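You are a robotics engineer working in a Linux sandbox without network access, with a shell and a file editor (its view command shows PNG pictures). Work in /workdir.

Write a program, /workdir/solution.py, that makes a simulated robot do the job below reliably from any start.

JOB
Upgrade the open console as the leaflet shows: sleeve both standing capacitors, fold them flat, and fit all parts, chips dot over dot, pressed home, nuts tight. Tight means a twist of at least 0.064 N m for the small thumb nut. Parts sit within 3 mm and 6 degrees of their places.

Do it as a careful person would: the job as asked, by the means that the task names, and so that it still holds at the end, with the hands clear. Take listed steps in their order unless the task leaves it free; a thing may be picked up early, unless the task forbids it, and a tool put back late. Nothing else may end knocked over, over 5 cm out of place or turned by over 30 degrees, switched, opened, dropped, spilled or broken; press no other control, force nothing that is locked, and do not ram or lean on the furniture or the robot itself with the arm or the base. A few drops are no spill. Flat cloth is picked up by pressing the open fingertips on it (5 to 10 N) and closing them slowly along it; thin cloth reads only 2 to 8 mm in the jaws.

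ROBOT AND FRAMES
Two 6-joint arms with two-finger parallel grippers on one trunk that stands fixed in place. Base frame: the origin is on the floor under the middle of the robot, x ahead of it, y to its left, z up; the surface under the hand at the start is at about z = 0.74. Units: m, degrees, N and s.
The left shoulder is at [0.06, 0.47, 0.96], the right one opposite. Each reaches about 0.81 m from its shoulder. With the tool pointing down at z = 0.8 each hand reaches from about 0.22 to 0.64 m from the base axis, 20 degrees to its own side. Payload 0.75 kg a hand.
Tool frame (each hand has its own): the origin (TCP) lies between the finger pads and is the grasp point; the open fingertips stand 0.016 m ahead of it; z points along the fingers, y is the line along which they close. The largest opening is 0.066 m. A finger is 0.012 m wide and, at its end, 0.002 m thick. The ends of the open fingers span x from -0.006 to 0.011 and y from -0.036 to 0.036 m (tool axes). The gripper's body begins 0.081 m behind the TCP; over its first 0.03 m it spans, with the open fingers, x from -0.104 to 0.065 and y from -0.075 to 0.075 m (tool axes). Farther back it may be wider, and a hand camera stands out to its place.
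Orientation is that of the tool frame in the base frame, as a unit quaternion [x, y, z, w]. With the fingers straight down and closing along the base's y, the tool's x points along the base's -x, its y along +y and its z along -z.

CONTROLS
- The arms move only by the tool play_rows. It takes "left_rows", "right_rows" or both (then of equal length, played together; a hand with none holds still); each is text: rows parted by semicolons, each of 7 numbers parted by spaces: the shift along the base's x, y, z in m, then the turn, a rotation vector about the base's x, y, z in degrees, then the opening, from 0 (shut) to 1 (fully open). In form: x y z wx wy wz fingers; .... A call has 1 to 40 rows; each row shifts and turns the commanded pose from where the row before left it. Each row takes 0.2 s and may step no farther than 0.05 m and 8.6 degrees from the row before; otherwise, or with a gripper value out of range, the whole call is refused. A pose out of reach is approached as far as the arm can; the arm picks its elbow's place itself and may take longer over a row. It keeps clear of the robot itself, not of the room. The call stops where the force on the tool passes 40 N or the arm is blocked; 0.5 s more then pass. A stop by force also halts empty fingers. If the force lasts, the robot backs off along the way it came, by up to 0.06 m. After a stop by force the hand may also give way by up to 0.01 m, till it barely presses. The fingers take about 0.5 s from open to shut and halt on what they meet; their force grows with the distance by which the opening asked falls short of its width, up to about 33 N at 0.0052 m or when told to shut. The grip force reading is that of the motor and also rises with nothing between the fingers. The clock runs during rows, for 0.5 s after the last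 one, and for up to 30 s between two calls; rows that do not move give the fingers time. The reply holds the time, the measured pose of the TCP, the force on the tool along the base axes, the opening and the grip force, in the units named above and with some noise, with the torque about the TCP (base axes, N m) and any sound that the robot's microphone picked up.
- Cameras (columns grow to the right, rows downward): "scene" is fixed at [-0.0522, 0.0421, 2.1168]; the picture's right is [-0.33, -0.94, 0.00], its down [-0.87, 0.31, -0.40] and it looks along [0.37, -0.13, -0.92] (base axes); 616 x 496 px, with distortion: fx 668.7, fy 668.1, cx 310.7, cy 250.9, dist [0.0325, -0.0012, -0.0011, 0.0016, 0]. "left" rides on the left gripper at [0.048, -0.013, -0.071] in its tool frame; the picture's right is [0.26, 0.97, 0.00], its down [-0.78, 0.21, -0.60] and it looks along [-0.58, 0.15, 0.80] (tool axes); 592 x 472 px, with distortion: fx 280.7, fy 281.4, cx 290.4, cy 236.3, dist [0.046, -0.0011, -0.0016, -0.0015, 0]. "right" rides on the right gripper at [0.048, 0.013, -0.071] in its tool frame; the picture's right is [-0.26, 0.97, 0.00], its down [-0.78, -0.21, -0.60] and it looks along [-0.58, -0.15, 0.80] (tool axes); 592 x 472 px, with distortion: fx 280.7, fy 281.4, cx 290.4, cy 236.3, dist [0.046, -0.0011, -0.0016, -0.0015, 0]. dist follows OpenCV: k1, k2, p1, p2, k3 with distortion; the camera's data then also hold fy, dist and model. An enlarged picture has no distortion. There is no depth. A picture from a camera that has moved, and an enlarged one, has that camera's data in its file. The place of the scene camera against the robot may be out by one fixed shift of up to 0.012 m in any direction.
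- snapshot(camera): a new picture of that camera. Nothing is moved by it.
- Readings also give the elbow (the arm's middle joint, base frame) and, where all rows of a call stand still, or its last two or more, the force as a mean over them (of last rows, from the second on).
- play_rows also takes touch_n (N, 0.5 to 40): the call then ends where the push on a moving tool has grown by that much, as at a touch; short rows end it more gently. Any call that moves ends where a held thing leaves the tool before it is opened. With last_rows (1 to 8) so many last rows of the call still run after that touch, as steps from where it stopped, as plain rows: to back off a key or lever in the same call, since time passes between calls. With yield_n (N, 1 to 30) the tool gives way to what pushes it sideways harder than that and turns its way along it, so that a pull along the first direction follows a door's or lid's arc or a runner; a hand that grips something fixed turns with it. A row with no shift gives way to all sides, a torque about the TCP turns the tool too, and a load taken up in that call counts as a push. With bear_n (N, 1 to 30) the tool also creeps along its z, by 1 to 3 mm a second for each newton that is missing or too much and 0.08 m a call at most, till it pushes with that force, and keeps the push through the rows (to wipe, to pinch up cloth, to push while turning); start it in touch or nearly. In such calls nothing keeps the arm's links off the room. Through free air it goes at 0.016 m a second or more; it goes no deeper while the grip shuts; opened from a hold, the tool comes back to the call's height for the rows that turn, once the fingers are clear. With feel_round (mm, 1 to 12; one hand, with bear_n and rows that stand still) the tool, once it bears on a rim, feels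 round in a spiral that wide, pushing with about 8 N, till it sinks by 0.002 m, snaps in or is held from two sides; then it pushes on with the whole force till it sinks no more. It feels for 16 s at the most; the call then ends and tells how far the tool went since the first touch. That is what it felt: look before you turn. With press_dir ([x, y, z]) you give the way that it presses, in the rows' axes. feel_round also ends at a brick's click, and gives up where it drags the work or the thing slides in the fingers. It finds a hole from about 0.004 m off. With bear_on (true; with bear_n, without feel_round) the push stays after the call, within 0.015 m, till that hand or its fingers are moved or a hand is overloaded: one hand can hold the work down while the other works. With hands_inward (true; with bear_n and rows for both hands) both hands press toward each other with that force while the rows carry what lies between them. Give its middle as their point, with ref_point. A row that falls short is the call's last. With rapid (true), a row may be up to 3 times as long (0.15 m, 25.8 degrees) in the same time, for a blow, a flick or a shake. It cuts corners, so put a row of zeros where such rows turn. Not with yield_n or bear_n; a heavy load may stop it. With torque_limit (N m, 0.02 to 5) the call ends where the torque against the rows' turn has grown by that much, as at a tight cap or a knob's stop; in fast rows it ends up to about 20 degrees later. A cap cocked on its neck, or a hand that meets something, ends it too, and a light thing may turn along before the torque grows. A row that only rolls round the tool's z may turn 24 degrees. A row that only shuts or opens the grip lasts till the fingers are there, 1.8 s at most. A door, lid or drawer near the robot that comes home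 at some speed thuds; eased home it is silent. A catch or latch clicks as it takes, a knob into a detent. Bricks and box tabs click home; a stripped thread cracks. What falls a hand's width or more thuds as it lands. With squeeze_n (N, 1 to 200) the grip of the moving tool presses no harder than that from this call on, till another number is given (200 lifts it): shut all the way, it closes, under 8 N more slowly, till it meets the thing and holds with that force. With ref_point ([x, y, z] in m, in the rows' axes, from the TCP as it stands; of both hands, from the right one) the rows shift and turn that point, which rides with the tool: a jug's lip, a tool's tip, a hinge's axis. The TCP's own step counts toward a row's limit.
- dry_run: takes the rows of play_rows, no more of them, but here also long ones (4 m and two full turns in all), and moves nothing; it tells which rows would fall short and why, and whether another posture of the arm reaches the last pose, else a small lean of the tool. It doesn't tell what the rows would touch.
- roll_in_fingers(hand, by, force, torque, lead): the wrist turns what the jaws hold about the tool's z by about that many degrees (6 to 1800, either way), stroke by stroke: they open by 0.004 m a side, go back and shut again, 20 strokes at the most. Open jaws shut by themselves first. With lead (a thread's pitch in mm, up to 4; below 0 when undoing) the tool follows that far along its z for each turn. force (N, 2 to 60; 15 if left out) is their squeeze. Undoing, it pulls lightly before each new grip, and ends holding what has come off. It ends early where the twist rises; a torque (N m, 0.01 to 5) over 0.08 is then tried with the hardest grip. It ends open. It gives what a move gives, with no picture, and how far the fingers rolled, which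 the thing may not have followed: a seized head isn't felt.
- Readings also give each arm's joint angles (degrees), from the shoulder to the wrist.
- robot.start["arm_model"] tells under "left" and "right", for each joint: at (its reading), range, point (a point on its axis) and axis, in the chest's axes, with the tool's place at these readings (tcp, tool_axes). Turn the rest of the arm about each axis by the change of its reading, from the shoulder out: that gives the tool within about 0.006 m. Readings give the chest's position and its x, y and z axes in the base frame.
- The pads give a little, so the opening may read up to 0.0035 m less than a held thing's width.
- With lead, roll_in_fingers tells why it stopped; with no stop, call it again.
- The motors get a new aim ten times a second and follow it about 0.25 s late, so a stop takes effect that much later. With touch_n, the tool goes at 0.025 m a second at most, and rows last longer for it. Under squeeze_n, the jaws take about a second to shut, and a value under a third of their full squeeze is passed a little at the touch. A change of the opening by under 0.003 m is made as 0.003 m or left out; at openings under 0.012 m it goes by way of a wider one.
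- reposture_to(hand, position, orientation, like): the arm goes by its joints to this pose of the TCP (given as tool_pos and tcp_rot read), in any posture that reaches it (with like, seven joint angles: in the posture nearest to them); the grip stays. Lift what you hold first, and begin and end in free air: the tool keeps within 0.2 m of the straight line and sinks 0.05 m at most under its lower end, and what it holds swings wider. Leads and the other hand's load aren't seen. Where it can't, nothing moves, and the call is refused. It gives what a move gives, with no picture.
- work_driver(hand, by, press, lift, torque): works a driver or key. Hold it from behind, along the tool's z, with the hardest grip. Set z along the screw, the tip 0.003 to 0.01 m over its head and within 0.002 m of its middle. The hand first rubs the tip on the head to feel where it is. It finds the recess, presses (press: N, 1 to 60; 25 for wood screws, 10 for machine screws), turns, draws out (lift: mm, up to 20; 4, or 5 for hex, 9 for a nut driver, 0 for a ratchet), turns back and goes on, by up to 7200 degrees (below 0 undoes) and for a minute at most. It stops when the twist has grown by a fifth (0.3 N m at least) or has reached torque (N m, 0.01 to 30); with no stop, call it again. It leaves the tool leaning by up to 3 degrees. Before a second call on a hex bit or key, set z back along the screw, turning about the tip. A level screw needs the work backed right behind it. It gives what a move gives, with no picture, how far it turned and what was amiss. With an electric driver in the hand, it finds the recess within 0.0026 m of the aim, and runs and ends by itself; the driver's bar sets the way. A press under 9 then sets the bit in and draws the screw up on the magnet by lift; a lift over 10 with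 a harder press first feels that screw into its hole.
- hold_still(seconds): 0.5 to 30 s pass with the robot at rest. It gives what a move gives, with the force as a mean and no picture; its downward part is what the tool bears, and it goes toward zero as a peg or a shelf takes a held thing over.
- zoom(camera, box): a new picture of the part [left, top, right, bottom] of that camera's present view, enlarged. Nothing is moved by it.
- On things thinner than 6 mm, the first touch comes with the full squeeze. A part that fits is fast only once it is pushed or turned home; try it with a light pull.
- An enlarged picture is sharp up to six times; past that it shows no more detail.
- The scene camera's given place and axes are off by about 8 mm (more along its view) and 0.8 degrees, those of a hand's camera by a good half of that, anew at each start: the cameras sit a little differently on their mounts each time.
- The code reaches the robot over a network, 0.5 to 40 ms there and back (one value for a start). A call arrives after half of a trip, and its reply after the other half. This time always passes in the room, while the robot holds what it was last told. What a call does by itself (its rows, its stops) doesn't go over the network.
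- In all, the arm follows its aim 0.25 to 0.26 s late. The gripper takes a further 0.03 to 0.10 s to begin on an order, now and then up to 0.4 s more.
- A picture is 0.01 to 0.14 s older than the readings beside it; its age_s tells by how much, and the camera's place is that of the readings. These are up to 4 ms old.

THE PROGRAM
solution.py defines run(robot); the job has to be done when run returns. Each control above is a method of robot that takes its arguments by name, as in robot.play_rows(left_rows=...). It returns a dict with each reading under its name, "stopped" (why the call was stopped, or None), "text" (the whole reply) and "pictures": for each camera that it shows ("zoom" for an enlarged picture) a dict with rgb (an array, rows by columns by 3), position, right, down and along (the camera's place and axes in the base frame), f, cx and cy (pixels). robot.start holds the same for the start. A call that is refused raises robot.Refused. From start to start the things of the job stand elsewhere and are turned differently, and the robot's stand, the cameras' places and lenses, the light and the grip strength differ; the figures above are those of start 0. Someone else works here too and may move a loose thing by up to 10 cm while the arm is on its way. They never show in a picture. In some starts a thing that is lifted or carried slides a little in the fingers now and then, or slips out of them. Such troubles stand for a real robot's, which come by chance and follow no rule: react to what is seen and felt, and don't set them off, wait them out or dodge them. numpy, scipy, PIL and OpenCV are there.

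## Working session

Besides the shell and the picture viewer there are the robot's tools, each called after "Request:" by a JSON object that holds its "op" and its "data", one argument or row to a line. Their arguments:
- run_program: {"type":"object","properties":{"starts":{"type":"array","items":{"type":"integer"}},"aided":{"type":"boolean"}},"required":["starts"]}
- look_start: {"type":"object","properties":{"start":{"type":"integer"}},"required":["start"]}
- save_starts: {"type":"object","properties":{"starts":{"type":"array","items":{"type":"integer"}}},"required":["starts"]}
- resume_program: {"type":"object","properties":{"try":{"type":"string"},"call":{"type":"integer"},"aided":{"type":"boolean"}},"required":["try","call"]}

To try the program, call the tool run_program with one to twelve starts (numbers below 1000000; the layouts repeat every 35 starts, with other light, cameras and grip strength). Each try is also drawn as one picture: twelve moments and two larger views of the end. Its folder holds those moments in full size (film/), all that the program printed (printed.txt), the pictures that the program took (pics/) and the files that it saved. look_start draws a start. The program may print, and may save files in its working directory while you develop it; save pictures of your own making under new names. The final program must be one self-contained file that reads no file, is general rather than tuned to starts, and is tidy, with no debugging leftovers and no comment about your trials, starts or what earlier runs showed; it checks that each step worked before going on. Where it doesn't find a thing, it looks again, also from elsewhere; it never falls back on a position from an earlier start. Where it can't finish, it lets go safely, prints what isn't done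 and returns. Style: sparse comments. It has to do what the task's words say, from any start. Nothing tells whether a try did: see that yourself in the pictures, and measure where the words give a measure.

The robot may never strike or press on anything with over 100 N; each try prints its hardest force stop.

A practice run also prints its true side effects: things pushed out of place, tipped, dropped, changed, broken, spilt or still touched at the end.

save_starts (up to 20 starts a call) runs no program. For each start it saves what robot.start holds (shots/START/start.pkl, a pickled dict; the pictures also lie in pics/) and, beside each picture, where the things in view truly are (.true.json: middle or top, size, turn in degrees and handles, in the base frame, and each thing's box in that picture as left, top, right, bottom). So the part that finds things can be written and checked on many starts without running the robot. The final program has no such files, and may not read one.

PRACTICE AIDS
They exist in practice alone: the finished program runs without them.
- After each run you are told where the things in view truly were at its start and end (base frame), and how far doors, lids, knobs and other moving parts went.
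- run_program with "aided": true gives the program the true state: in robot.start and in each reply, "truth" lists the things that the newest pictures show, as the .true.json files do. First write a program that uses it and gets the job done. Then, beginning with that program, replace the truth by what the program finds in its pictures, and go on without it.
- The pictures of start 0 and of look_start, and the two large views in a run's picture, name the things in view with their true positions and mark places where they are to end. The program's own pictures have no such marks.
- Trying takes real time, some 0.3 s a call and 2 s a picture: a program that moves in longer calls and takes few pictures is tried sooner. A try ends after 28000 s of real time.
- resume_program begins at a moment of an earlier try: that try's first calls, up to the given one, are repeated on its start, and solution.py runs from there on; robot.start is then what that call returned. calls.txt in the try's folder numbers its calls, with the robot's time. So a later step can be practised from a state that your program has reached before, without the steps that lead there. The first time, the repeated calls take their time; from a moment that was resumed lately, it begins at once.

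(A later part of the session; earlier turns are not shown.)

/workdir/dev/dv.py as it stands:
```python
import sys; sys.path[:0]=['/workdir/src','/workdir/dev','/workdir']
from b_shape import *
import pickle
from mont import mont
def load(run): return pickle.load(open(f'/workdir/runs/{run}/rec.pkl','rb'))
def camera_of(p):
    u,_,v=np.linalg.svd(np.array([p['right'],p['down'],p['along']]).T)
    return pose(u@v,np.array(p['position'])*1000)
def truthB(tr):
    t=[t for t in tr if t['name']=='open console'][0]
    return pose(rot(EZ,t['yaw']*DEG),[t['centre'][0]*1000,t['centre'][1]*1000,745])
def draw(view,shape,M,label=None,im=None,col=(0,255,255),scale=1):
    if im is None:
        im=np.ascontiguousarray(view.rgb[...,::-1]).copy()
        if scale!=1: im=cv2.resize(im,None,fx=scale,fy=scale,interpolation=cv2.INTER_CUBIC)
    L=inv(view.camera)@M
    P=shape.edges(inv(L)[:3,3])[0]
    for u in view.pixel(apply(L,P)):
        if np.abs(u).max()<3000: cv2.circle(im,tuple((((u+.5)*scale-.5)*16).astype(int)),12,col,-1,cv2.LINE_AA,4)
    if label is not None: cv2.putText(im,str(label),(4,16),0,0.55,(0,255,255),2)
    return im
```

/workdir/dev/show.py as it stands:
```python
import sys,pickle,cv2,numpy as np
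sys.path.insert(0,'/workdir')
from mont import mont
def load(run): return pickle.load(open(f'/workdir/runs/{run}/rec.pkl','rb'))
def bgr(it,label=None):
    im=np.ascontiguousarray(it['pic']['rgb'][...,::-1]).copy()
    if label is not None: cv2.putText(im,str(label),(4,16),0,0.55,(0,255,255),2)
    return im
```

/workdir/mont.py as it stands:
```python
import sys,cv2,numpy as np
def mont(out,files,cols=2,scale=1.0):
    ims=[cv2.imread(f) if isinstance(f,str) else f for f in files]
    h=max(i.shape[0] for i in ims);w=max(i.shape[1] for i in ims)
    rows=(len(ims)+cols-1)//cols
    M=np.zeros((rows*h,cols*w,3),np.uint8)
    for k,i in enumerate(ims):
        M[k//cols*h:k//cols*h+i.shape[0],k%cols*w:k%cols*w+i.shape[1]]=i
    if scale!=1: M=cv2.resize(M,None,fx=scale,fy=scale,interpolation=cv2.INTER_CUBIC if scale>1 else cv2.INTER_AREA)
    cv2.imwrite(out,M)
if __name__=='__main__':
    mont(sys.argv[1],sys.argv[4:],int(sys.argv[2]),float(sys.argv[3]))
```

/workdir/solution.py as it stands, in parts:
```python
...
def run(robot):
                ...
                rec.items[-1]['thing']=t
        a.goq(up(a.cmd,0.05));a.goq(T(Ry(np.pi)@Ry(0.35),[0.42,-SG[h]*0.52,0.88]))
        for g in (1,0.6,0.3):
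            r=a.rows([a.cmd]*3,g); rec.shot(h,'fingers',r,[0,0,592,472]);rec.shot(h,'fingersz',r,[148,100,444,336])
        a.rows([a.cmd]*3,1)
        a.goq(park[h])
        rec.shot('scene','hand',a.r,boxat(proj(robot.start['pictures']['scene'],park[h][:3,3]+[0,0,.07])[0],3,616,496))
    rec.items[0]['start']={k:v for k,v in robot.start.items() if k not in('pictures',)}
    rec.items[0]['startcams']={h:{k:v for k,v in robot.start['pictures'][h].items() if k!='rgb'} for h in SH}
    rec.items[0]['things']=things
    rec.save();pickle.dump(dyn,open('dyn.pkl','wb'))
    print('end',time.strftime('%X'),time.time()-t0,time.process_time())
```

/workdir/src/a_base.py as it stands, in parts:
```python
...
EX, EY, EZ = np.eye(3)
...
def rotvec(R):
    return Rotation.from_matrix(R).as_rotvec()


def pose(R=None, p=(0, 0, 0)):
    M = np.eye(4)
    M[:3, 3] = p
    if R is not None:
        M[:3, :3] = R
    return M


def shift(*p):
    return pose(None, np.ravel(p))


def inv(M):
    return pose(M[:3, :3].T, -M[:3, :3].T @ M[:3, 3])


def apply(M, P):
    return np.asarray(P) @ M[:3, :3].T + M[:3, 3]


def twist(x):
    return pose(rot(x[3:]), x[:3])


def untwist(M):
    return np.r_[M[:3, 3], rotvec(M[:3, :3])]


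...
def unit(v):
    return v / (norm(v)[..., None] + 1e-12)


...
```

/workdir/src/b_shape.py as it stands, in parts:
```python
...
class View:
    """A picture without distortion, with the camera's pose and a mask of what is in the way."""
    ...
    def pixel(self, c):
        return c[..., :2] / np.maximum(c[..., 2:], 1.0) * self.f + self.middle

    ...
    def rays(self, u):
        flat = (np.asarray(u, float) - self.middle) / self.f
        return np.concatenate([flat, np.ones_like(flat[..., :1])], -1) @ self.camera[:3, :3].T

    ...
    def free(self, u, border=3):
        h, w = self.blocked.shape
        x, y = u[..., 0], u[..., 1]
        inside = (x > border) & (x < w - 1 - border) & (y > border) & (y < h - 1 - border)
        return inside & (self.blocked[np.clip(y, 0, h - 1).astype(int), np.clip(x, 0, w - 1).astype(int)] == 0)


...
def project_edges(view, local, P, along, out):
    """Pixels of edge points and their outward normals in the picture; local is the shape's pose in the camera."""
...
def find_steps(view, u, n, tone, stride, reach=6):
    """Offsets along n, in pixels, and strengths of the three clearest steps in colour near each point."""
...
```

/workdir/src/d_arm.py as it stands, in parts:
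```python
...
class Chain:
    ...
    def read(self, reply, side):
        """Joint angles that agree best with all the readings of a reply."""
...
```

View /workdir/tmp/a.png

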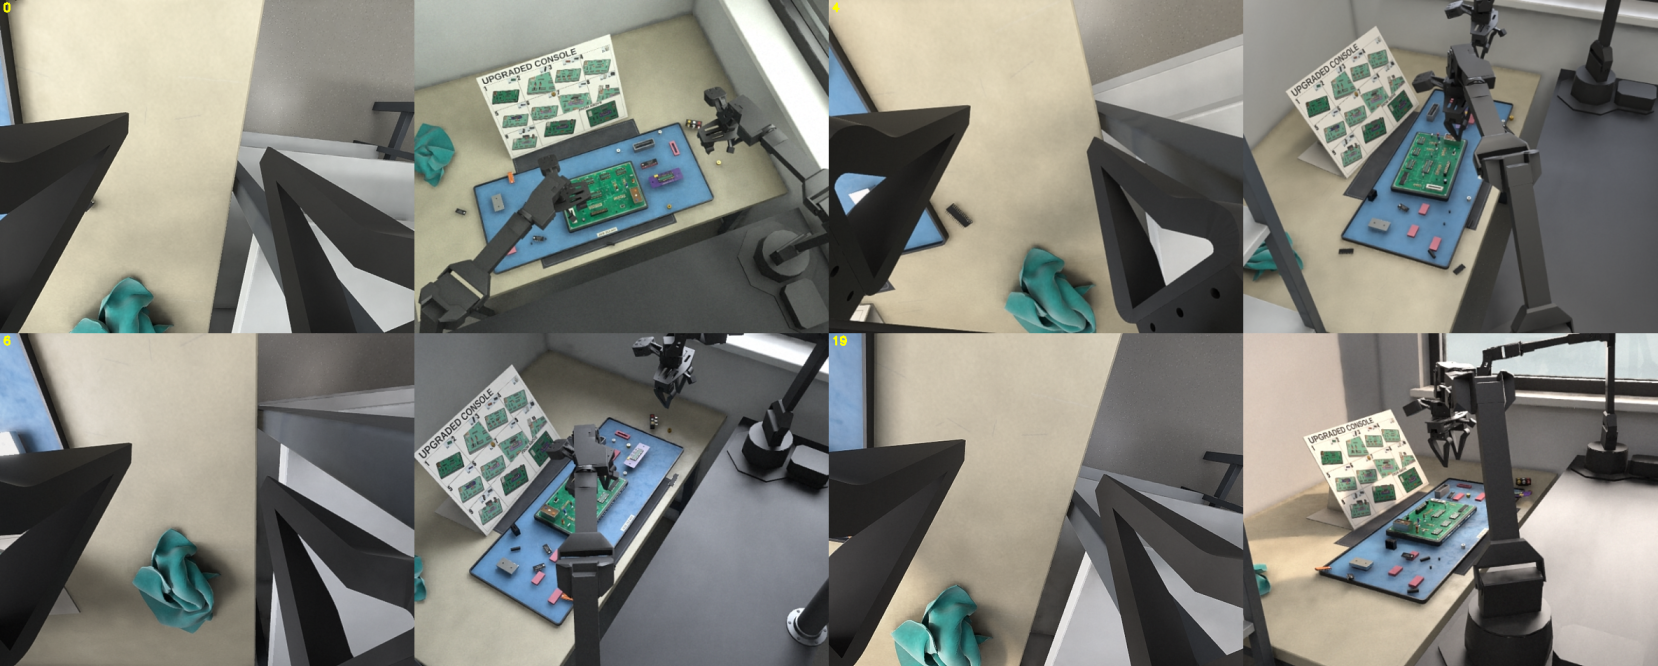

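```bash
cd /workdir && cat > dev/t4.py <<'E'
from dv import *
from show import bgr
ims=[]
for s in (0,4,6,19,9,10,12,14,16):
    R=load(f'005_start{s}')
    th=R[0]['things']
    c=[t['centre'] for t in th if t['name']=='open console'][0]
    l=[t['centre'] for t in th if 'lid' in t['name']]
    for i,it in enumerate(R):
        r=it['r']
        if it['cam']=='left' and it['tag']=='fingers':
            print(s,c,l,r['left_tool_pos'],r['left_force'])
            if s>8 and s!=19: ims.append(bgr(it,s))
            break
mont('tmp/a.png',ims,3,0.8)
E
python3 dev/t4.py; ls shots/0 shots/0/pics; python3 - <<'E'
import json
for s in range(20):
    try:
        t=json.load(open(f'/workdir/shots/{s}/pics/000_scene.true.json'))
    except Exception as e: print(e);continue
    t=t if isinstance(t,list) else t['things']
    print(s,[(x['name'][:8],x.get('centre',x.get('middle'))) for x in t if 'console' in x['name'] or 'lid' in x['name']])
E
```

```text
0 [0.434, -0.07, 0.766] [[0.52, 0.245, 0.757]] [0.4372, 0.485, 0.8886] [-7.2, -0.4, -0.9]
4 [0.472, -0.07, 0.766] [[0.52, 0.195, 0.757]] [0.4778, 0.4343, 0.8769] [-11.4, -0.7, -0.8]
6 [0.475, -0.1, 0.766] [[0.52, 0.195, 0.757]] [0.5223, 0.4409, 0.9109] [-8.8, 0.6, -3.8]
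19 [0.475, -0.05, 0.766] [[0.52, 0.245, 0.757]] [0.4505, 0.4761, 0.8976] [-9.2, -0.9, -0.5]
9 [0.475, -0.05, 0.766] [[0.52, 0.245, 0.757]] [0.4193, 0.5192, 0.8785] [10.3, -0.6, -1.7]
10 [0.525, -0.05, 0.766] [[0.57, 0.245, 0.757]] [0.4183, 0.5178, 0.8768] [13.1, 0.1, -2.5]
12 [0.475, -0.05, 0.766] [[0.52, 0.245, 0.757]] [0.4191, 0.5149, 0.8771] [10.2, -0.8, -4.2]
14 [0.525, -0.05, 0.766] [[0.57, 0.245, 0.757]] [0.4176, 0.519, 0.878] [13.0, -0.1, -1.4]
16 [0.432, -0.03, 0.766] [[0.534, 0.231, 0.757]] [0.4165, 0.5188, 0.8779] [10.2, 1.2, -2.1]
shots/0:
pics
start.pkl

shots/0/pics:
000_left.json
000_left.png
000_left.true.json
000_right.json
000_right.png
000_right.true.json
000_scene.json
000_scene.png
000_scene.true.json
0 [('open con', [0.434, -0.07, 0.766]), ('modulato', [0.52, 0.245, 0.757])]
1 [('open con', [0.475, -0.05, 0.766]), ('modulato', [0.52, 0.245, 0.757])]
2 [('open con', [0.525, -0.05, 0.766]), ('modulato', [0.57, 0.245, 0.757])]
3 [('open con', [0.525, -0.1, 0.766]), ('modulato', [0.57, 0.195, 0.757])]
4 [('open con', [0.472, -0.07, 0.766]), ('modulato', [0.52, 0.195, 0.757])]
5 [('open con', [0.475, -0.05, 0.766]), ('modulato', [0.52, 0.245, 0.757])]
6 [('open con', [0.475, -0.1, 0.766]), ('modulato', [0.52, 0.195, 0.757])]
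7 [('open con', [0.475, -0.05, 0.766]), ('modulato', [0.52, 0.245, 0.757])]
8 [('open con', [0.425, -0.05, 0.766]), ('modulato', [0.47, 0.245, 0.757])]
9 [('open con', [0.475, -0.05, 0.766]), ('modulato', [0.52, 0.245, 0.757])]
10 [('open con', [0.525, -0.05, 0.766]), ('modulato', [0.57, 0.245, 0.757])]
11 [('open con', [0.475, -0.05, 0.766]), ('modulato', [0.52, 0.245, 0.757])]
12 [('open con', [0.475, -0.05, 0.766]), ('modulato', [0.52, 0.245, 0.757])]
13 [('open con', [0.475, -0.05, 0.766]), ('modulato', [0.52, 0.245, 0.757])]
14 [('open con', [0.525, -0.05, 0.766]), ('modulato', [0.57, 0.245, 0.757])]
15 [('open con', [0.475, -0.05, 0.766]), ('modulato', [0.52, 0.245, 0.757])]
16 [('open con', [0.432, -0.03, 0.766]), ('modulato', [0.534, 0.231, 0.757])]
17 [('open con', [0.475, -0.05, 0.766]), ('modulato', [0.52, 0.245, 0.757])]
18 [('open con', [0.472, -0.022, 0.766]), ('modulato', [0.52, 0.245, 0.757])]
19 [('open con', [0.475, -0.05, 0.766]), ('modulato', [0.52, 0.245, 0.757])]
```

View /workdir/tmp/a.png

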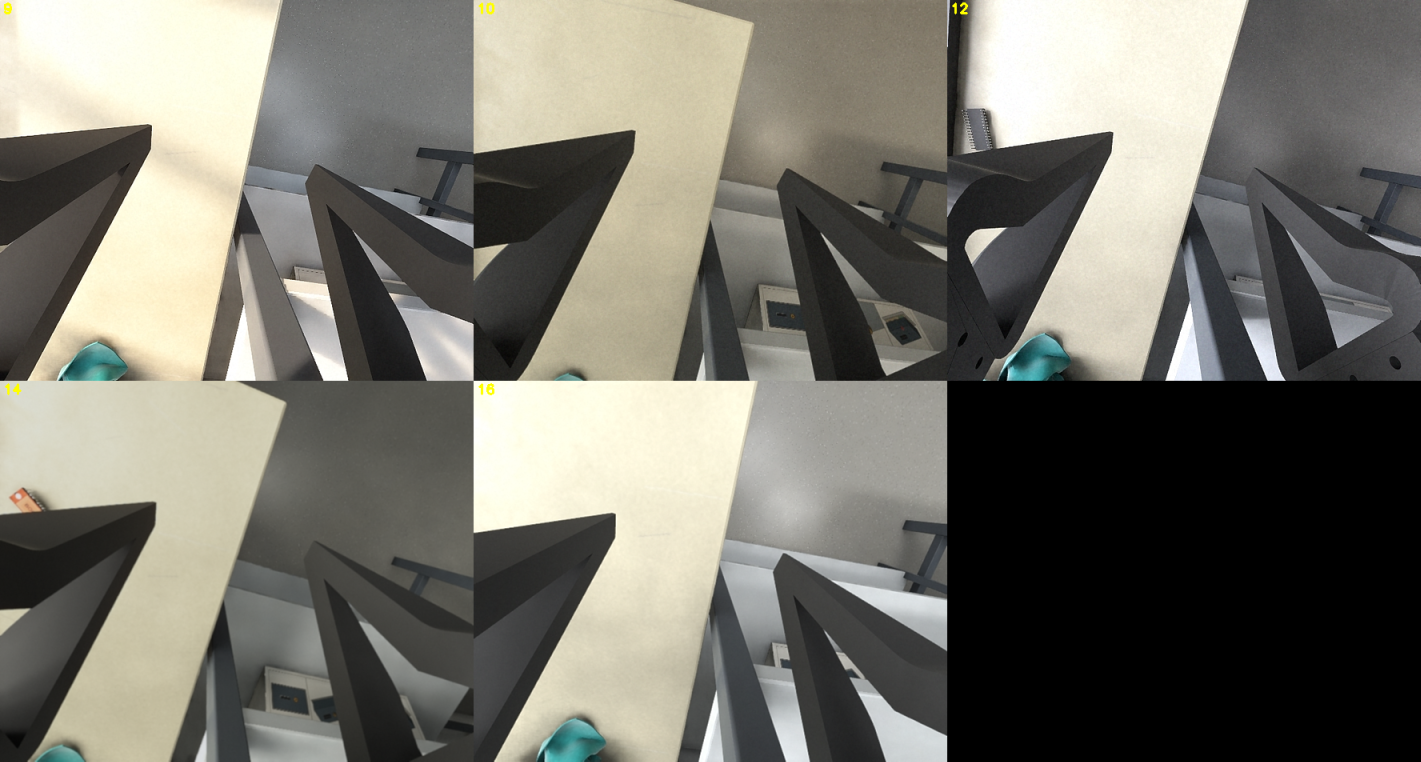

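```bash
cd /workdir
cat > dev/t4.py <<'E'
from dv import *
from show import bgr
ims=[]
for s,h in ((9,'left'),(12,'right')):
    R=load(f'005_start{s}')
    for i,it in enumerate(R):
        r=it['r']
        if it['cam']==h and it['tag'] in('fingers',):
            im=bgr(it,f"{s} {r[h+'_finger_gap']}")
            im=(255*(im/255.)**0.6).astype(np.uint8)
            ims.append(im)
mont('tmp/a.png',ims,3,1)
E
python3 dev/t4.py
```

```text
(no output)
```

View /workdir/tmp/a.png

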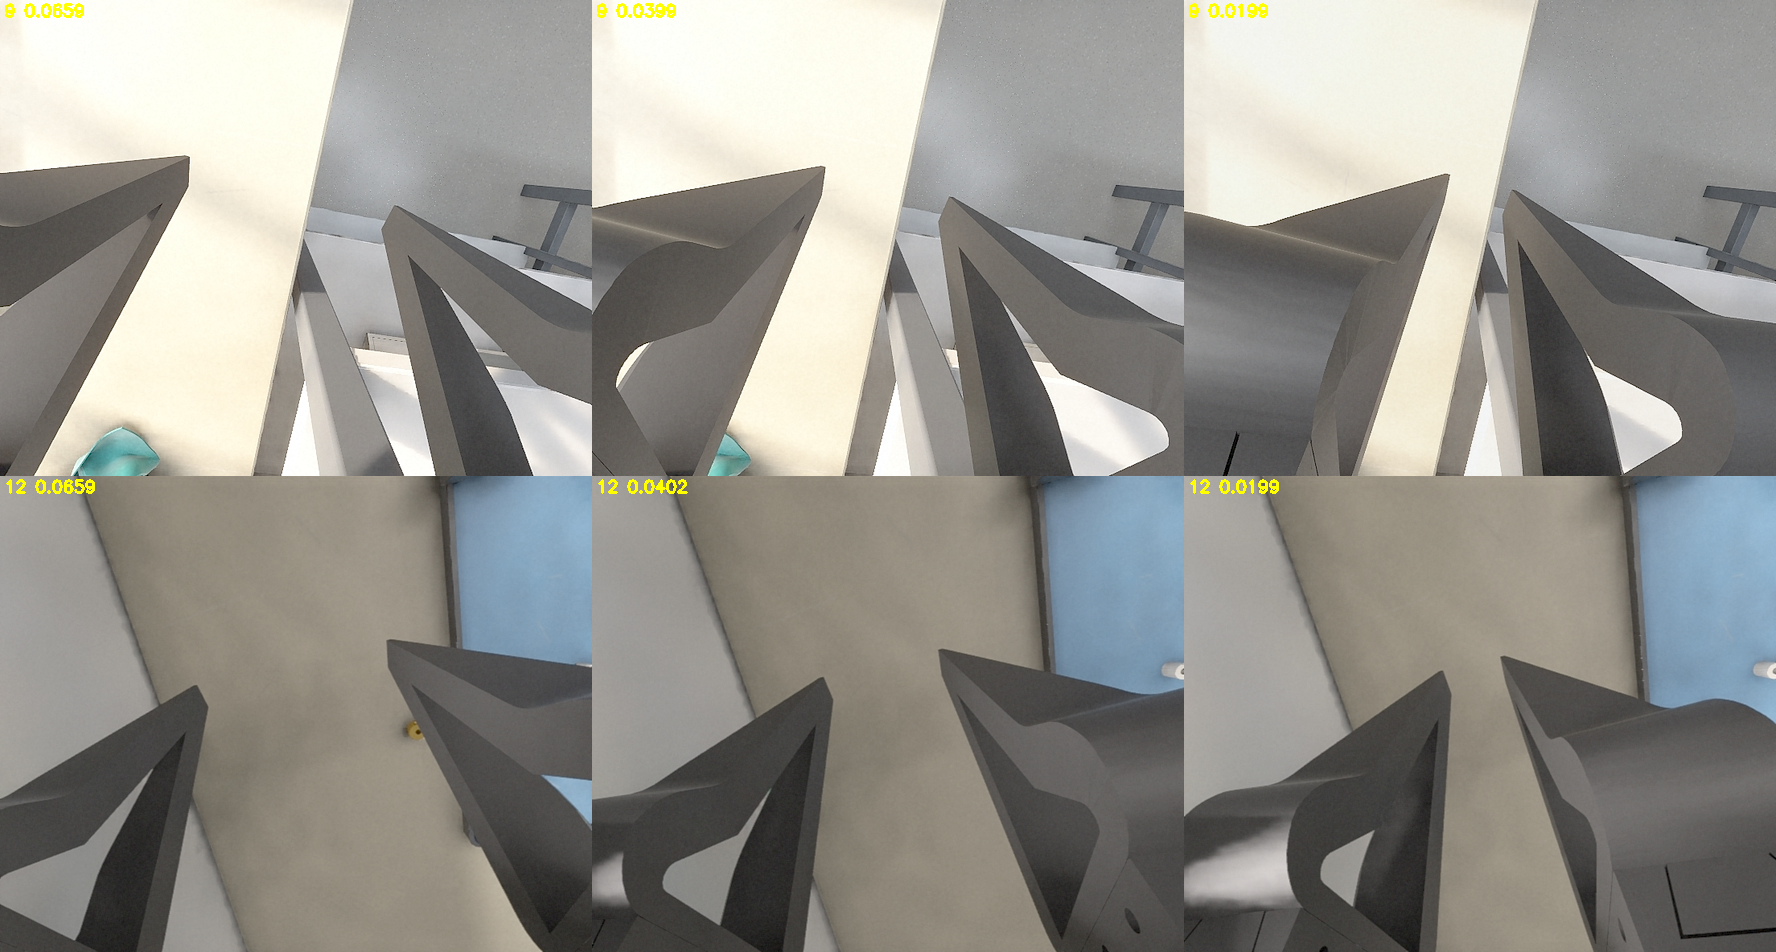

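```bash
cd /workdir && cat > dev/t4.py <<'E'
from dv import *
from show import bgr
ims=[]
for s,h in ((9,'left'),):
    R=load(f'005_start{s}')
    for i,it in enumerate(R):
        r=it['r']
        if it['cam']==h and it['tag'] in('fingersz',):
            im=bgr(it,f"{s} {r[h+'_finger_gap']}")
            im=(255*(im/255.)**0.6).astype(np.uint8)
            ims.append(im); print({k:v for k,v in it['pic'].items() if k!='rgb'})
mont('tmp/a.png',ims,3,1)
E
python3 dev/t4.py
```

```text
{'position': array([0.4012, 0.51  , 0.9624]), 'right': array([-0.2328,  0.9701,  0.0686]), 'down': array([0.9412, 0.207 , 0.2667]), 'along': array([ 0.2446,  0.1266, -0.9613]), 'f': 568.5, 'cx': 284.2, 'cy': 273.5, 'age_s': 0.046}
{'position': array([0.4009, 0.5099, 0.9621]), 'right': array([-0.2345,  0.9696,  0.0692]), 'down': array([0.9408, 0.2085, 0.267 ]), 'along': array([ 0.2445,  0.1277, -0.9612]), 'f': 568.5, 'cx': 284.2, 'cy': 273.5, 'age_s': 0.048}
{'position': array([0.4005, 0.5099, 0.9621]), 'right': array([-0.2384,  0.9685,  0.0709]), 'down': array([0.9399, 0.2117, 0.2679]), 'along': array([ 0.2445,  0.1305, -0.9608]), 'f': 568.5, 'cx': 284.2, 'cy': 273.5, 'age_s': 0.039}
```

View /workdir/tmp/a.png

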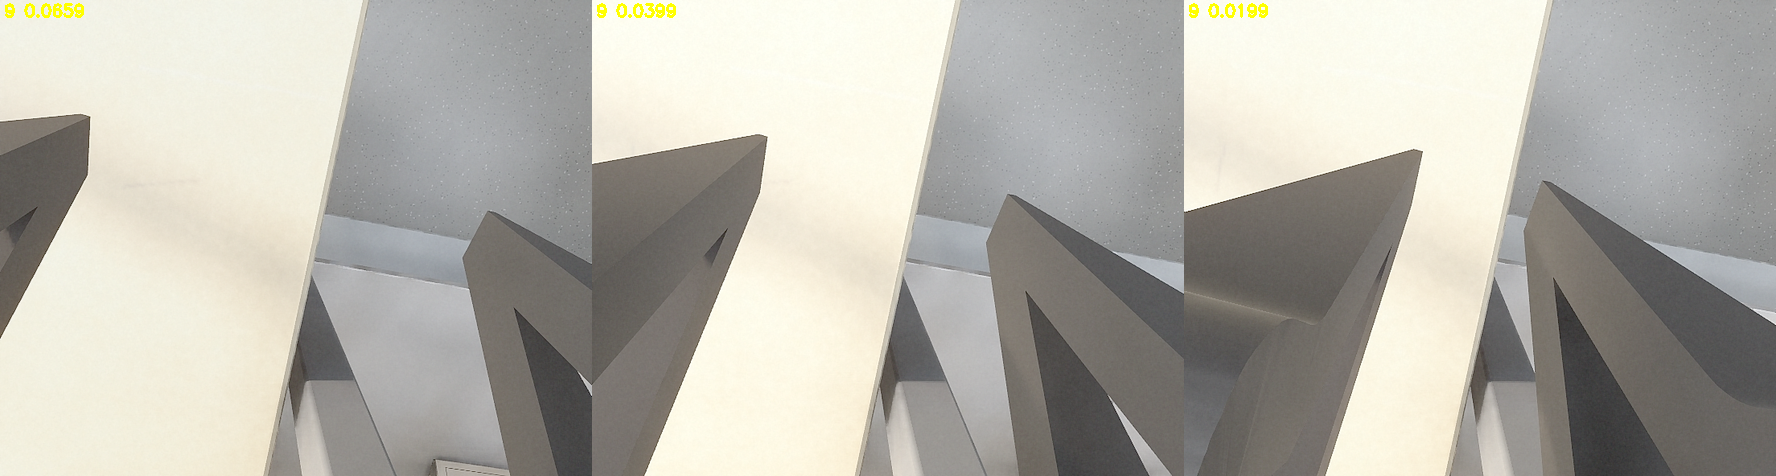

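```bash
cd /workdir && cat >> dev/dv.py <<'E'
from scipy.spatial.transform import Rotation as Ro
def toolof(r,h): return pose(Ro.from_quat(r[h+'_tcp_rot']).as_matrix(),np.array(r[h+'_tool_pos'])*1000)
np.set_printoptions(precision=2,suppress=True,linewidth=170)
E
cat > dev/t4.py <<'E'
from dv import *
for s in (0,4,6,9,10,12):
  R=load(f'005_start{s}')
  for h in ('left','right'):
    Ms=[inv(toolof(it['r'],h))@camera_of(it['pic']) for it in R if it['cam']==h]
    X=np.array([untwist(inv(Ms[0])@M) for M in Ms]);X[:,3:]/=DEG
    M=Ms[0]@twist(np.median(X,0)*[1,1,1,DEG,DEG,DEG])
    print(s,h,M[:3,3],rotvec(M[:3,:3])/DEG,X.std(0))
R=load('005_start9');h='left'
Z=[it for it in R if it['cam']==h and it['tag']=='fingersz']
F=[it for it in R if it['cam']==h and it['tag']=='fingers']
TC=inv(toolof(Z[0]['r'],h))@camera_of(Z[0]['pic'])
def tri(obs):
    A=np.zeros((3,3));b=np.zeros(3)
    for it,side,u in obs:
        v=View(it['pic'],TC);d=unit(v.rays(np.array(u,float)));o=TC[:3,3].copy()
        o[1]-=side*it['r'][h+'_finger_gap']*500
        o[1]*=side;d[1]*=side
        P=np.eye(3)-np.outer(d,d);A+=P;b+=P@o
    return np.linalg.solve(A,b)
def both(I,a,b): return tri([(I[k],-1,u) for k,u in enumerate(a) if u]+[(I[k],1,u) for k,u in enumerate(b) if u])
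print('tip +x',both(Z,[(90,116),(175,136),(238,151)],[(488,210),(415,194),(359,180)]))
print('tip -x',both(Z,[(88,175),(168,192),(227,207)],[(463,258),(394,243),(340,231)]))
print('hole apex',both(Z,[(38,206),(136,227),(207,245)],[(513,307),(434,290),(371,277)]))
print('elbow inner +x',both(F,[(20,226),(138,247),(216,262)],[None,(471,320),(431,303)]))
print('elbow outer +x',both(F,[None,None,(75,225)],[None,None,(515,317)]))
E
python3 dev/t4.py
```

```text
0 left [ 48.79 -13.27 -70.92] [-31.19 -23.98  72.46] [0.9  0.69 0.48 0.04 0.04 0.05]
0 right [ 47.27  12.33 -70.79] [-25.68 -33.35 100.83] [0.89 0.76 0.48 0.05 0.05 0.04]
4 left [ 44.8  -12.63 -67.79] [-31.15 -24.    72.43] [1.02 0.88 0.41 0.06 0.05 0.06]
4 right [ 48.25  12.06 -70.53] [-25.67 -33.34 100.8 ] [1.07 0.94 0.6  0.07 0.07 0.05]
6 left [ 48.8  -12.93 -70.95] [-31.12 -23.94  72.42] [0.56 0.54 0.21 0.06 0.06 0.06]
6 right [ 48.38  12.06 -70.58] [-25.62 -33.32 100.8 ] [0.54 0.66 0.26 0.07 0.06 0.05]
9 left [ 48.43 -11.76 -70.94] [-31.15 -23.98  72.46] [0.91 0.91 0.52 0.06 0.07 0.04]
9 right [ 48.18  14.1  -70.72] [-25.7  -33.34 100.8 ] [0.83 0.69 0.57 0.05 0.06 0.05]
10 left [ 48.52 -13.43 -70.82] [-31.18 -23.96  72.5 ] [0.44 0.59 0.45 0.05 0.03 0.05]
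10 right [ 48.7   12.53 -70.42] [-25.69 -33.42 100.82] [0.45 0.82 0.48 0.04 0.04 0.04]
12 left [ 46.29 -12.18 -68.1 ] [-31.15 -23.98  72.44] [0.96 0.65 0.41 0.06 0.07 0.06]
12 right [ 48.86  13.4  -70.65] [-25.64 -33.44 100.78] [0.73 0.57 0.5  0.06 0.06 0.05]
tip +x [11.29 -1.3   6.79]
tip -x [ 2.44 -1.63  5.7 ]
hole apex [ 5.63  0.33 -9.98]
elbow inner +x [ 21.21   4.01 -43.85]
elbow outer +x [ 21.09  21.53 -42.19]
```

```bash
cd /workdir && cat > dev/fing.py <<'E'
from dv import *
from scipy.optimize import least_squares
import sys
class Wire:
    def __init__(s,G,gap):
        rows=[]
        p1,p2,p3,b1,b3=G.reshape(5,3)
        for side in (-1,1):
            for k,(a,b,out,n,t0,t1) in enumerate(((p2,b1,-EX,50,.01,1),(p1,p2,EZ,10,.1,.9),(p3,b3,unit(EX+EY+EZ),50,.02,.9))):
                m=np.array([1,side,1]);o=np.array([0,side*gap/2,0])
                for t in np.linspace(t0,t1,n): rows.append(np.r_[(a+t*(b-a))*m+o,unit(b-a)*m,out*m,k,side,t])
        s.rows=np.array(rows)
    def edges(s,eye,keep=None):
        r=s.rows if keep is None else s.rows[keep(s.rows[:,:3])]
        n=len(r);s.kept=r
        return r[:,:3],r[:,3:6],r[:,6:9],-np.ones(n),np.ones(n),np.full(n,20.),np.arange(n)
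G=np.array([[5.5,0,16],[-3.4,0,15],[5.5,2,16],[-19,0,-25],[15.3,21.5,-33]],float).ravel()
data=[]
for s in (0,4,6,9,10,12,14,16,19):
    R=load(f'005_start{s}')
    for h in ('left','right'):
        TC=inv(toolof(R[0]['start'],h))@camera_of(R[0]['startcams'][h])
        its=[it for it in R if it['cam']==h and it['tag'] in('fingers','fingersz')]
        data.append(dict(s=s,h=h,TC=TC,V=[(View(it['pic'],TC),it['r'][h+'_finger_gap']*1000) for it in its],M=np.eye(4)))
    del R
if __name__=='__main__':
    for d in data: print(d['s'],d['h'],d['TC'][:3,3],rotvec(d['TC'][:3,:3])/DEG,[g for v,g in d['V']],d['V'][0][0].f)
    pickle.dump(data,open('tmp/fing.pkl','wb'))
    d=data[6];M=shift(5.8,-1.5,-9)
    mont('tmp/a.png',[draw(v,Wire(G,g),M) for v,g in d['V'][::2]],3,1)
E
python3 dev/fing.py
```

```text
0 left [ 48.84 -13.79 -70.95] [-31.17 -23.99  72.44] [66.0, 66.0, 40.0, 40.0, 20.0, 20.0] 292.4
0 right [ 47.65  11.31 -70.87] [-25.64 -33.29 100.93] [66.0, 66.0, 40.0, 40.0, 20.0, 20.0] 292.4
4 left [ 44.44 -12.95 -67.63] [-31.07 -24.    72.48] [66.0, 66.0, 40.0, 40.0, 20.0, 20.0] 292.4
4 right [ 46.37  13.07 -70.81] [-25.66 -33.36 100.76] [66.0, 66.0, 40.0, 40.0, 20.0, 20.0] 292.4
6 left [ 48.94 -12.7  -71.19] [-31.06 -23.82  72.44] [65.9, 65.9, 39.9, 39.9, 19.900000000000002, 19.900000000000002] 292.4
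6 right [ 48.74  11.91 -70.66] [-25.56 -33.25 100.84] [65.9, 65.9, 39.9, 39.9, 19.900000000000002, 19.900000000000002] 292.4
9 left [ 47.47 -11.15 -70.96] [-31.16 -23.98  72.47] [65.9, 65.9, 39.9, 39.9, 19.900000000000002, 19.900000000000002] 292.4
9 right [ 48.97  14.27 -70.7 ] [-25.79 -33.44 100.76] [65.9, 65.9, 39.9, 39.9, 19.900000000000002, 19.900000000000002] 292.4
10 left [ 48.44 -13.68 -71.05] [-31.14 -23.92  72.49] [66.0, 66.0, 39.9, 39.9, 20.1, 20.1] 292.4
10 right [ 47.25  12.15 -71.05] [-25.67 -33.31 100.84] [66.0, 66.0, 39.9, 39.9, 20.1, 20.1] 292.4
12 left [ 45.82 -10.83 -68.29] [-31.06 -24.05  72.45] [65.9, 65.9, 40.2, 40.2, 19.900000000000002, 19.900000000000002] 292.4
12 right [ 49.31  13.72 -70.77] [-25.62 -33.48 100.79] [65.9, 65.9, 40.2, 40.2, 19.900000000000002, 19.900000000000002] 292.4
14 left [ 48.6  -11.6  -70.88] [-31.04 -23.92  72.46] [66.10000000000001, 66.10000000000001, 39.9, 39.9, 19.900000000000002, 19.900000000000002] 292.4
14 right [ 49.77  12.98 -70.58] [-25.62 -33.32 100.84] [66.10000000000001, 66.10000000000001, 39.9, 39.9, 19.900000000000002, 19.900000000000002] 292.4
16 left [ 48.07 -11.55 -71.06] [-31.18 -23.97  72.49] [66.10000000000001, 66.10000000000001, 40.0, 40.0, 20.0, 20.0] 292.4
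16 right [ 49.08  13.36 -70.64] [-25.72 -33.37 100.8 ] [66.10000000000001, 66.10000000000001, 40.0, 40.0, 20.0, 20.0] 292.4
19 left [ 47.3  -11.84 -70.96] [-31.05 -23.85  72.48] [65.9, 65.9, 40.0, 40.0, 20.0, 20.0] 292.4
19 right [ 48.28  13.67 -70.8 ] [-25.7  -33.38 100.84] [65.9, 65.9, 40.0, 40.0, 20.0, 20.0] 292.4
```

View /workdir/tmp/a.png

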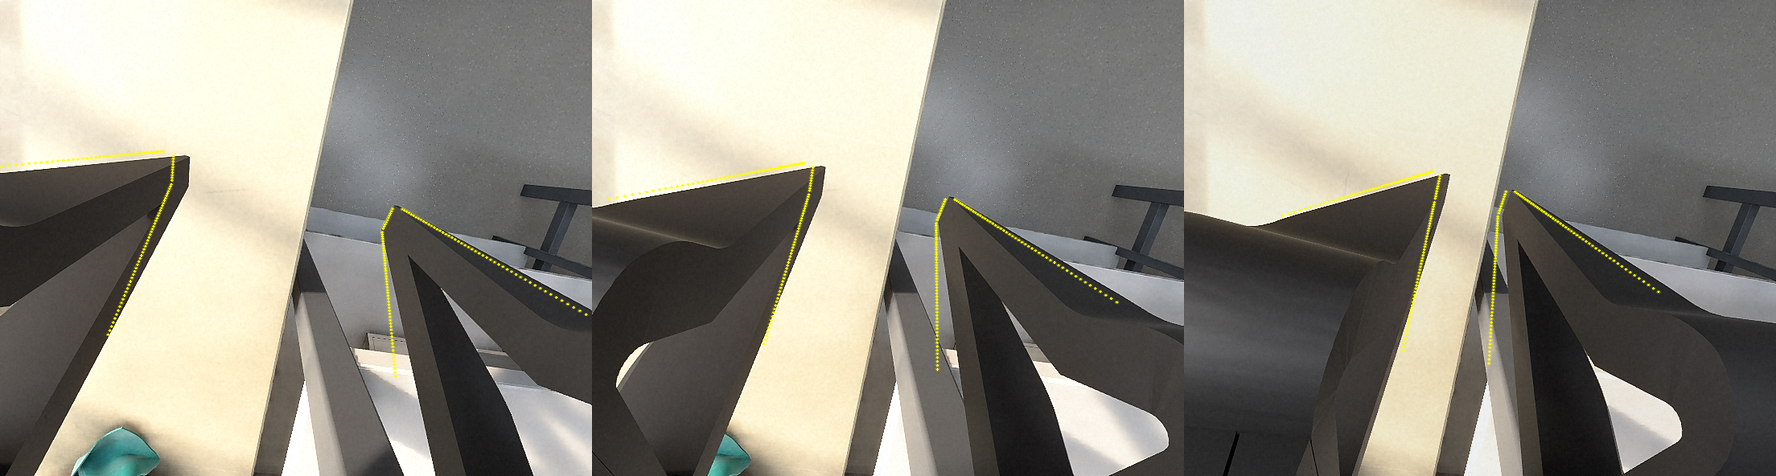

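```bash
cd /workdir && cat > dev/fing2.py <<'E'
from dv import *
from scipy.optimize import least_squares
src=open('/workdir/dev/fing.py').read()
exec(src[src.index('class Wire'):src.index('data=[]')])
data=pickle.load(open('tmp/fing.pkl','rb'))
G=np.array([[5.5,-1.3,16],[-3.4,-1.5,15],[5.5,0,16],[-13,1.5,-25],[15.3,21.5,-33]],float).ravel()
for d in data:
    d['TC']=pose(d['TC'][:3,:3],[48,-13 if d['h']=='left' else 13,-71])
    for v,g in d['V']: v.camera=d['TC']
def measure(d,G,stride):
    out=[]
    for v,g in d['V']:
        w=Wire(G,g);L=inv(v.camera)@d['M']
        P,al,o,tone,*_=w.edges(None,lambda P:v.free(v.pixel(apply(L,P))))
        c,u,n=project_edges(v,L,P,al,o)
        off,st=find_steps(v,u,n,tone,max(1,stride*v.f/292))
        k=st[:,0]>0.5
        out.append((v,g,w.kept[k,9:],(u+n*off[:,:1])[k],n[k]))
    return out
def res(G,M,obs):
    p1,p2,p3,b1,b3=G.reshape(5,3);A=np.array([p2,p1,p3]);B=np.array([b1,p2,b3]);r=[]
    for v,g,kst,u,n in obs:
        k=kst[:,0].astype(int);L=inv(v.camera)@M
        def px(X):
            X=X.copy();X[:,1]=(X[:,1]+g/2)*kst[:,1];return v.pixel(apply(L,X))
        a,b=px(A[k]),px(B[k]);t=unit(b-a)
        r.append(((u-a)[:,0]*t[:,1]-(u-a)[:,1]*t[:,0])*292/v.f)
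    return np.concatenate(r)
def solve(ds,G,stride,geo=True):
    obs=[measure(d,G,stride) for d in ds];G0=G.copy()
    def f(x):
        G=G0+x[:15]*geo;r=[]
        for i,d in enumerate(ds):
            M=d['M']@twist(x[15+6*i:21+6*i]*[1,1,1,.01,.01,.01])
            e=res(G,M,obs[i])/(0.5*stride);r.append(np.sign(e)*np.sqrt(np.log1p(e*e))*.3)
            C=untwist(inv(d['TC'])@inv(M)@d['TC']);r.append(C/[4,4,6,.012,.012,.012])
        r.append([G[2]-16 if not FREE else 0,G[11]+25,G[14]+33,G[8]-G[2],G[6]-G[0]]);r.append(x[:15]*.05)
        return np.concatenate(r)
    x=least_squares(f,np.zeros(15+6*len(ds)),max_nfev=8).x
    for i,d in enumerate(ds): d['M']=d['M']@twist(x[15+6*i:21+6*i]*[1,1,1,.01,.01,.01])
    G=G0+x[:15]*geo
    for i,d in enumerate(ds): d['e']=np.median(np.abs(res(G,d['M'],obs[i])))
    return G
FREE=False
data[6]['M']=shift(5.8,-1.5,-9)
for st in (4,3,2,1,1): G=solve([data[6]],G,st)
print(G.reshape(5,3),data[6]['e'],untwist(data[6]['M']))
for d in data:
    if d is data[6]: continue
    for st in (6,5,4,2,1): solve([d],G,st,False)
    print(d['s'],d['h'],d['e'])
good=[d for d in data if d['e']<0.5]
FREE=True
for st in (1,1): G=solve(good,G,st)
print(G.reshape(5,3))
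for d in data:
    C=inv(d['M'])@d['TC'];x=untwist(inv(d['TC'])@C)
    print(d['s'],d['h'],round(d['e'],2),C[:3,3],x[:3],x[3:]/DEG)
pickle.dump({(d['s'],d['h']):inv(d['M'])@d['TC'] for d in data},open('tmp/mounts.pkl','wb'))
mont('tmp/a.png',[draw(v,Wire(G,g),d['M']) for d in (data[0],data[3],data[11]) for v,g in (d['V'][0],d['V'][1],d['V'][4])],3,.8)
E
time python3 dev/fing2.py
```

```text
[[  8.23   0.03  15.89]
 [ -1.58  -0.08  15.55]
 [  8.22   1.87  15.89]
 [-15.96   4.03 -25.  ]
 [ 18.39  23.34 -33.  ]] 0.09053652378492565 [ 1.05 -0.24 -3.14  0.   -0.   -0.01]
0 left 0.0980161281865949
0 right 0.072937000916461
4 left 0.07060004582256182
4 right 0.08794234637872791
6 left 0.09584051594241513
6 right 0.08073146633085326
9 right 0.06654180993505393
10 left 0.10247891663545272
10 right 0.11999456535444097
12 left 0.13479181429844525
12 right 0.13438305878622803
14 left 0.06598171481114753
14 right 0.08185332868443086
16 left 0.09786930163278647
16 right 0.07372508878371414
19 left 0.10359819318703517
19 right 0.07681898111106725
[[  6.77   0.01  17.  ]
 [ -3.    -0.09  16.77]
 [  6.77   1.82  17.  ]
 [-18.17   4.16 -25.  ]
 [ 16.79  23.75 -33.  ]]
0 left 0.09 [ 47.96 -10.7  -69.16] [ 2.21 -0.6   1.85] [0.52 0.12 0.08]
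0 right 0.07 [ 46.76  11.62 -69.31] [-1.02  0.24  2.29] [-0.36 -0.44 -0.48]
4 left 0.07 [ 49.3  -12.71 -81.76] [ 0.6   5.47 -9.34] [ 0.16 -0.12 -0.02]
4 right 0.08 [ 44.89  11.6  -66.52] [-0.56  0.02  5.6 ] [ 0.08 -0.26  0.21]
6 left 0.09 [ 48.23 -10.19 -72.13] [ 2.78  1.07 -0.61] [ 0.09 -0.5   0.14]
6 right 0.08 [ 47.55  13.1  -72.51] [ 0.22  1.23 -0.97] [ 0.35 -0.15  0.17]
9 left 0.08 [ 44.91 -12.5  -67.05] [-0.3   0.14  5.03] [ 0.42 -0.1   0.38]
9 right 0.07 [ 50.41  13.66 -71.63] [ 0.02 -1.62 -2.  ] [0.23 0.17 0.28]
10 left 0.1 [ 50.03 -15.87 -71.77] [-2.25 -1.71 -2.23] [-0.33  0.22 -0.28]
10 right 0.12 [ 45.93   9.51 -64.12] [-2.84 -1.77  7.25] [-0.25 -0.02 -0.12]
12 left 0.13 [ 53.19 -15.7  -78.78] [-1.3   0.05 -9.65] [ 0.    0.08 -0.38]
12 right 0.14 [ 50.36  12.09 -72.61] [-1.49 -0.68 -2.51] [ 0.22  0.4  -0.21]
14 left 0.06 [ 45.47 -13.46 -71.  ] [-1.09  1.87  1.38] [-0.04  0.08  0.31]
14 right 0.08 [ 56.34  15.76 -74.25] [ 0.53 -5.1  -7.83] [-0.19  0.02  0.07]
16 left 0.09 [ 48.01 -10.7  -63.37] [ 2.22 -4.09  6.47] [-0.07  0.15  0.18]
16 right 0.07 [ 46.09  16.97 -74.26] [ 4.33  2.61 -2.12] [ 0.09  0.23 -0.1 ]
19 left 0.1 [ 46.07 -13.22 -70.02] [-0.7   0.87  1.86] [-0.42 -0.2  -0.  ]
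19 right 0.08 [ 41.88   8.75 -66.89] [-2.54  3.17  7.47] [-0.59 -0.1   0.05]
real	1m49.956s
user	2m15.574s
sys	0m3.992s
```

View /workdir/tmp/a.png

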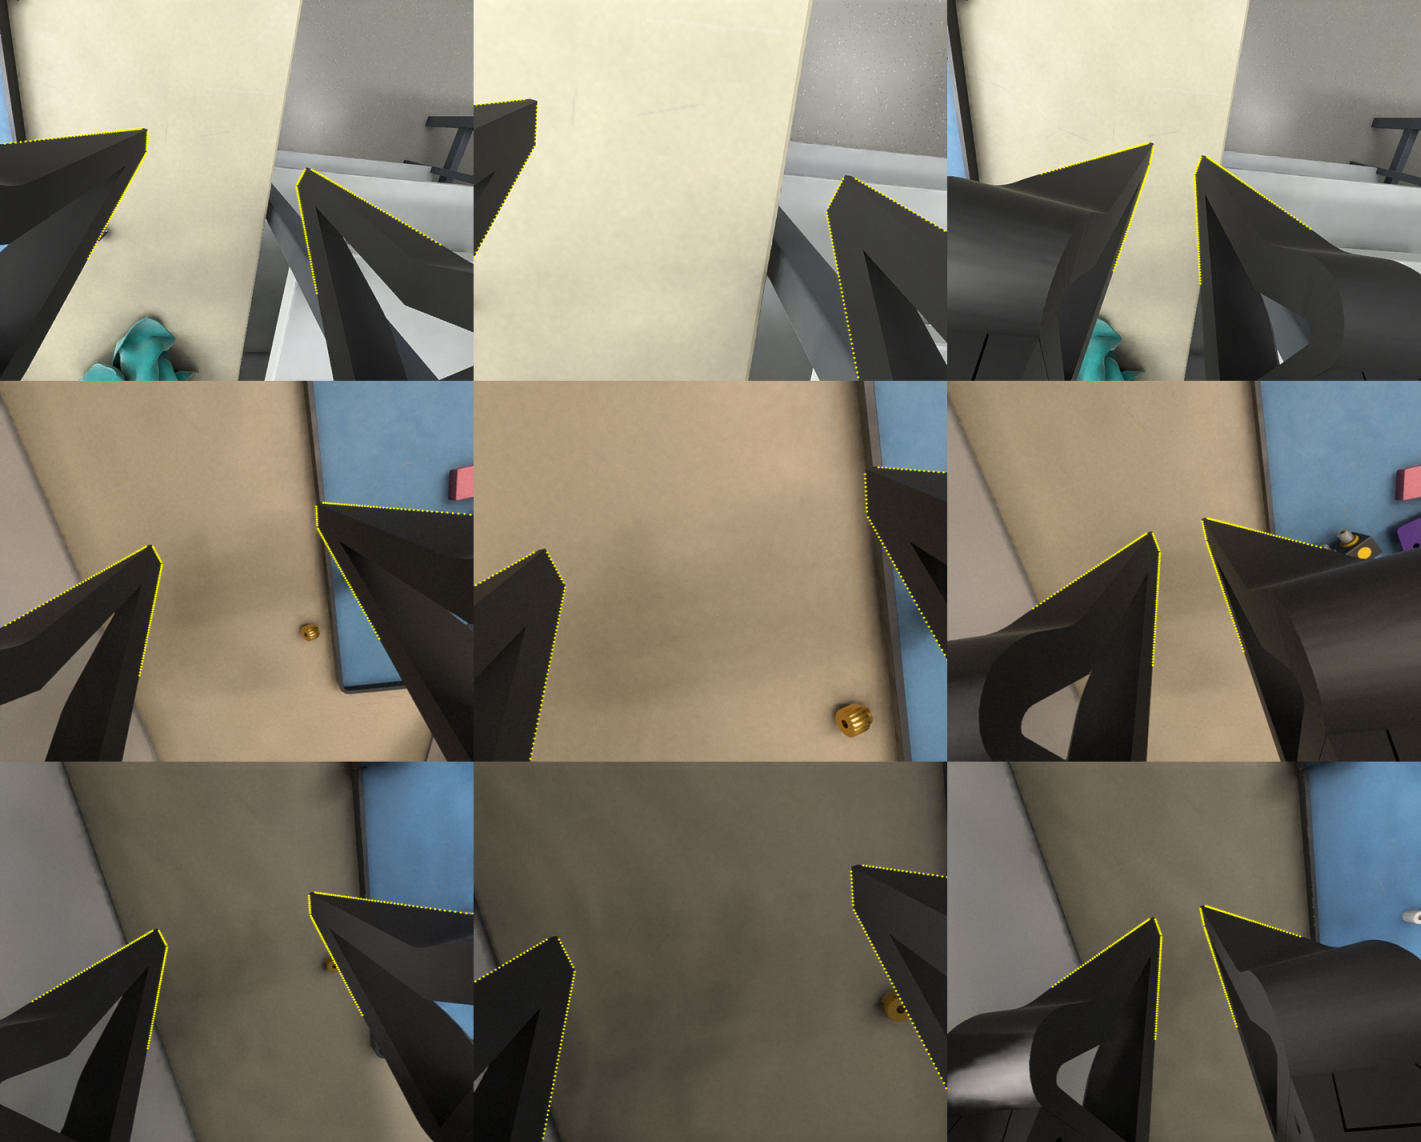

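```bash
cd /workdir
cat > src/c_hand.py <<'E'
from b_shape import *


# ---------------------------------------------------------------- the fingers as their own camera sees them
# Points of the finger on the tool's +y side, with y counted from half the opening.

TIP = 17.0
BLADE = np.array([[6.8, 0, 17], [-3, 0, 16.8], [6.8, 1.8, 17], [-3, 1.8, 16.8], [16.8, 23.8, -33], [16.8, 5, -33],
                  [-31.6, 7.9, -62], [-31.6, 30, -62]])
KNUCKLE = np.array([[16.5, 4.5, -33], [16.5, 24, -33], [22, 5.5, -39], [22, 30, -39], [27, 6.5, -47], [27, 36, -47],
                    [29, 7, -55], [29, 40, -55], [27, 8, -70], [27, 40, -70], [-31.6, 7.9, -62], [-31.6, 40, -62]])


def both_fingers(points, gap):
    return [(points + [0, gap / 2, 0]) * [1, side, 1] for side in (-1, 1)]


class FingerOutline:
    def __init__(self, gap):
        lines = ((BLADE[1], np.array([-18.2, 4.16, -25]), -EX, 50), (BLADE[0], BLADE[1], EZ, 10),
                 (BLADE[2], BLADE[4], unit(EX + EY + EZ), 50))
        rows = np.concatenate([np.c_[a + np.linspace(0.05, 0.9, n)[:, None] * (b - a),
                                     np.tile(np.r_[unit(b - a), out], (n, 1))] for a, b, out, n in lines])
        rows[:, 1] += gap / 2
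        self.rows = np.r_[rows, rows * np.tile([1, -1, 1], 3)]

    def edges(self, eye, keep=None):
        rows = self.rows if keep is None else self.rows[keep(self.rows[:, :3])]
        ones = np.ones(len(rows))
        return rows[:, :3], rows[:, 3:6], rows[:, 6:], -ones, ones, 30 * ones, np.arange(len(rows))


def block_fingers(view, mount, gap):
    for points in both_fingers(BLADE, gap) + both_fingers(KNUCKLE, gap):
        c = apply(inv(mount), points)
        c[:, 2] = np.maximum(c[:, 2], 4)
        cv2.fillConvexPoly(view.blocked, cv2.convexHull(view.pixel(c).astype(np.int32)), 1)
    view.blocked = cv2.dilate(view.blocked, np.ones((3, 3), np.uint8), iterations=int(2 + view.f / 350))
E
cat > dev/t4.py <<'E'
from dv import *
from c_hand import *
data=pickle.load(open('tmp/fing.pkl','rb'));mo=pickle.load(open('tmp/mounts.pkl','rb'))
ims=[]
for k in (2,9,13):
    d=data[k]
    for v,g in d['V'][::2]:
        block_fingers(v,mo[d['s'],d['h']],g)
        im=(255*(v.rgb[...,::-1]/255.)**0.6).astype(np.uint8).copy()
        cv2.drawContours(im,cv2.findContours(v.blocked,cv2.RETR_LIST,1)[0],-1,(0,255,255),1);ims.append(im)
mont('tmp/a.png',ims,3,.7)
E
python3 dev/t4.py
```

```text
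(no output)
```

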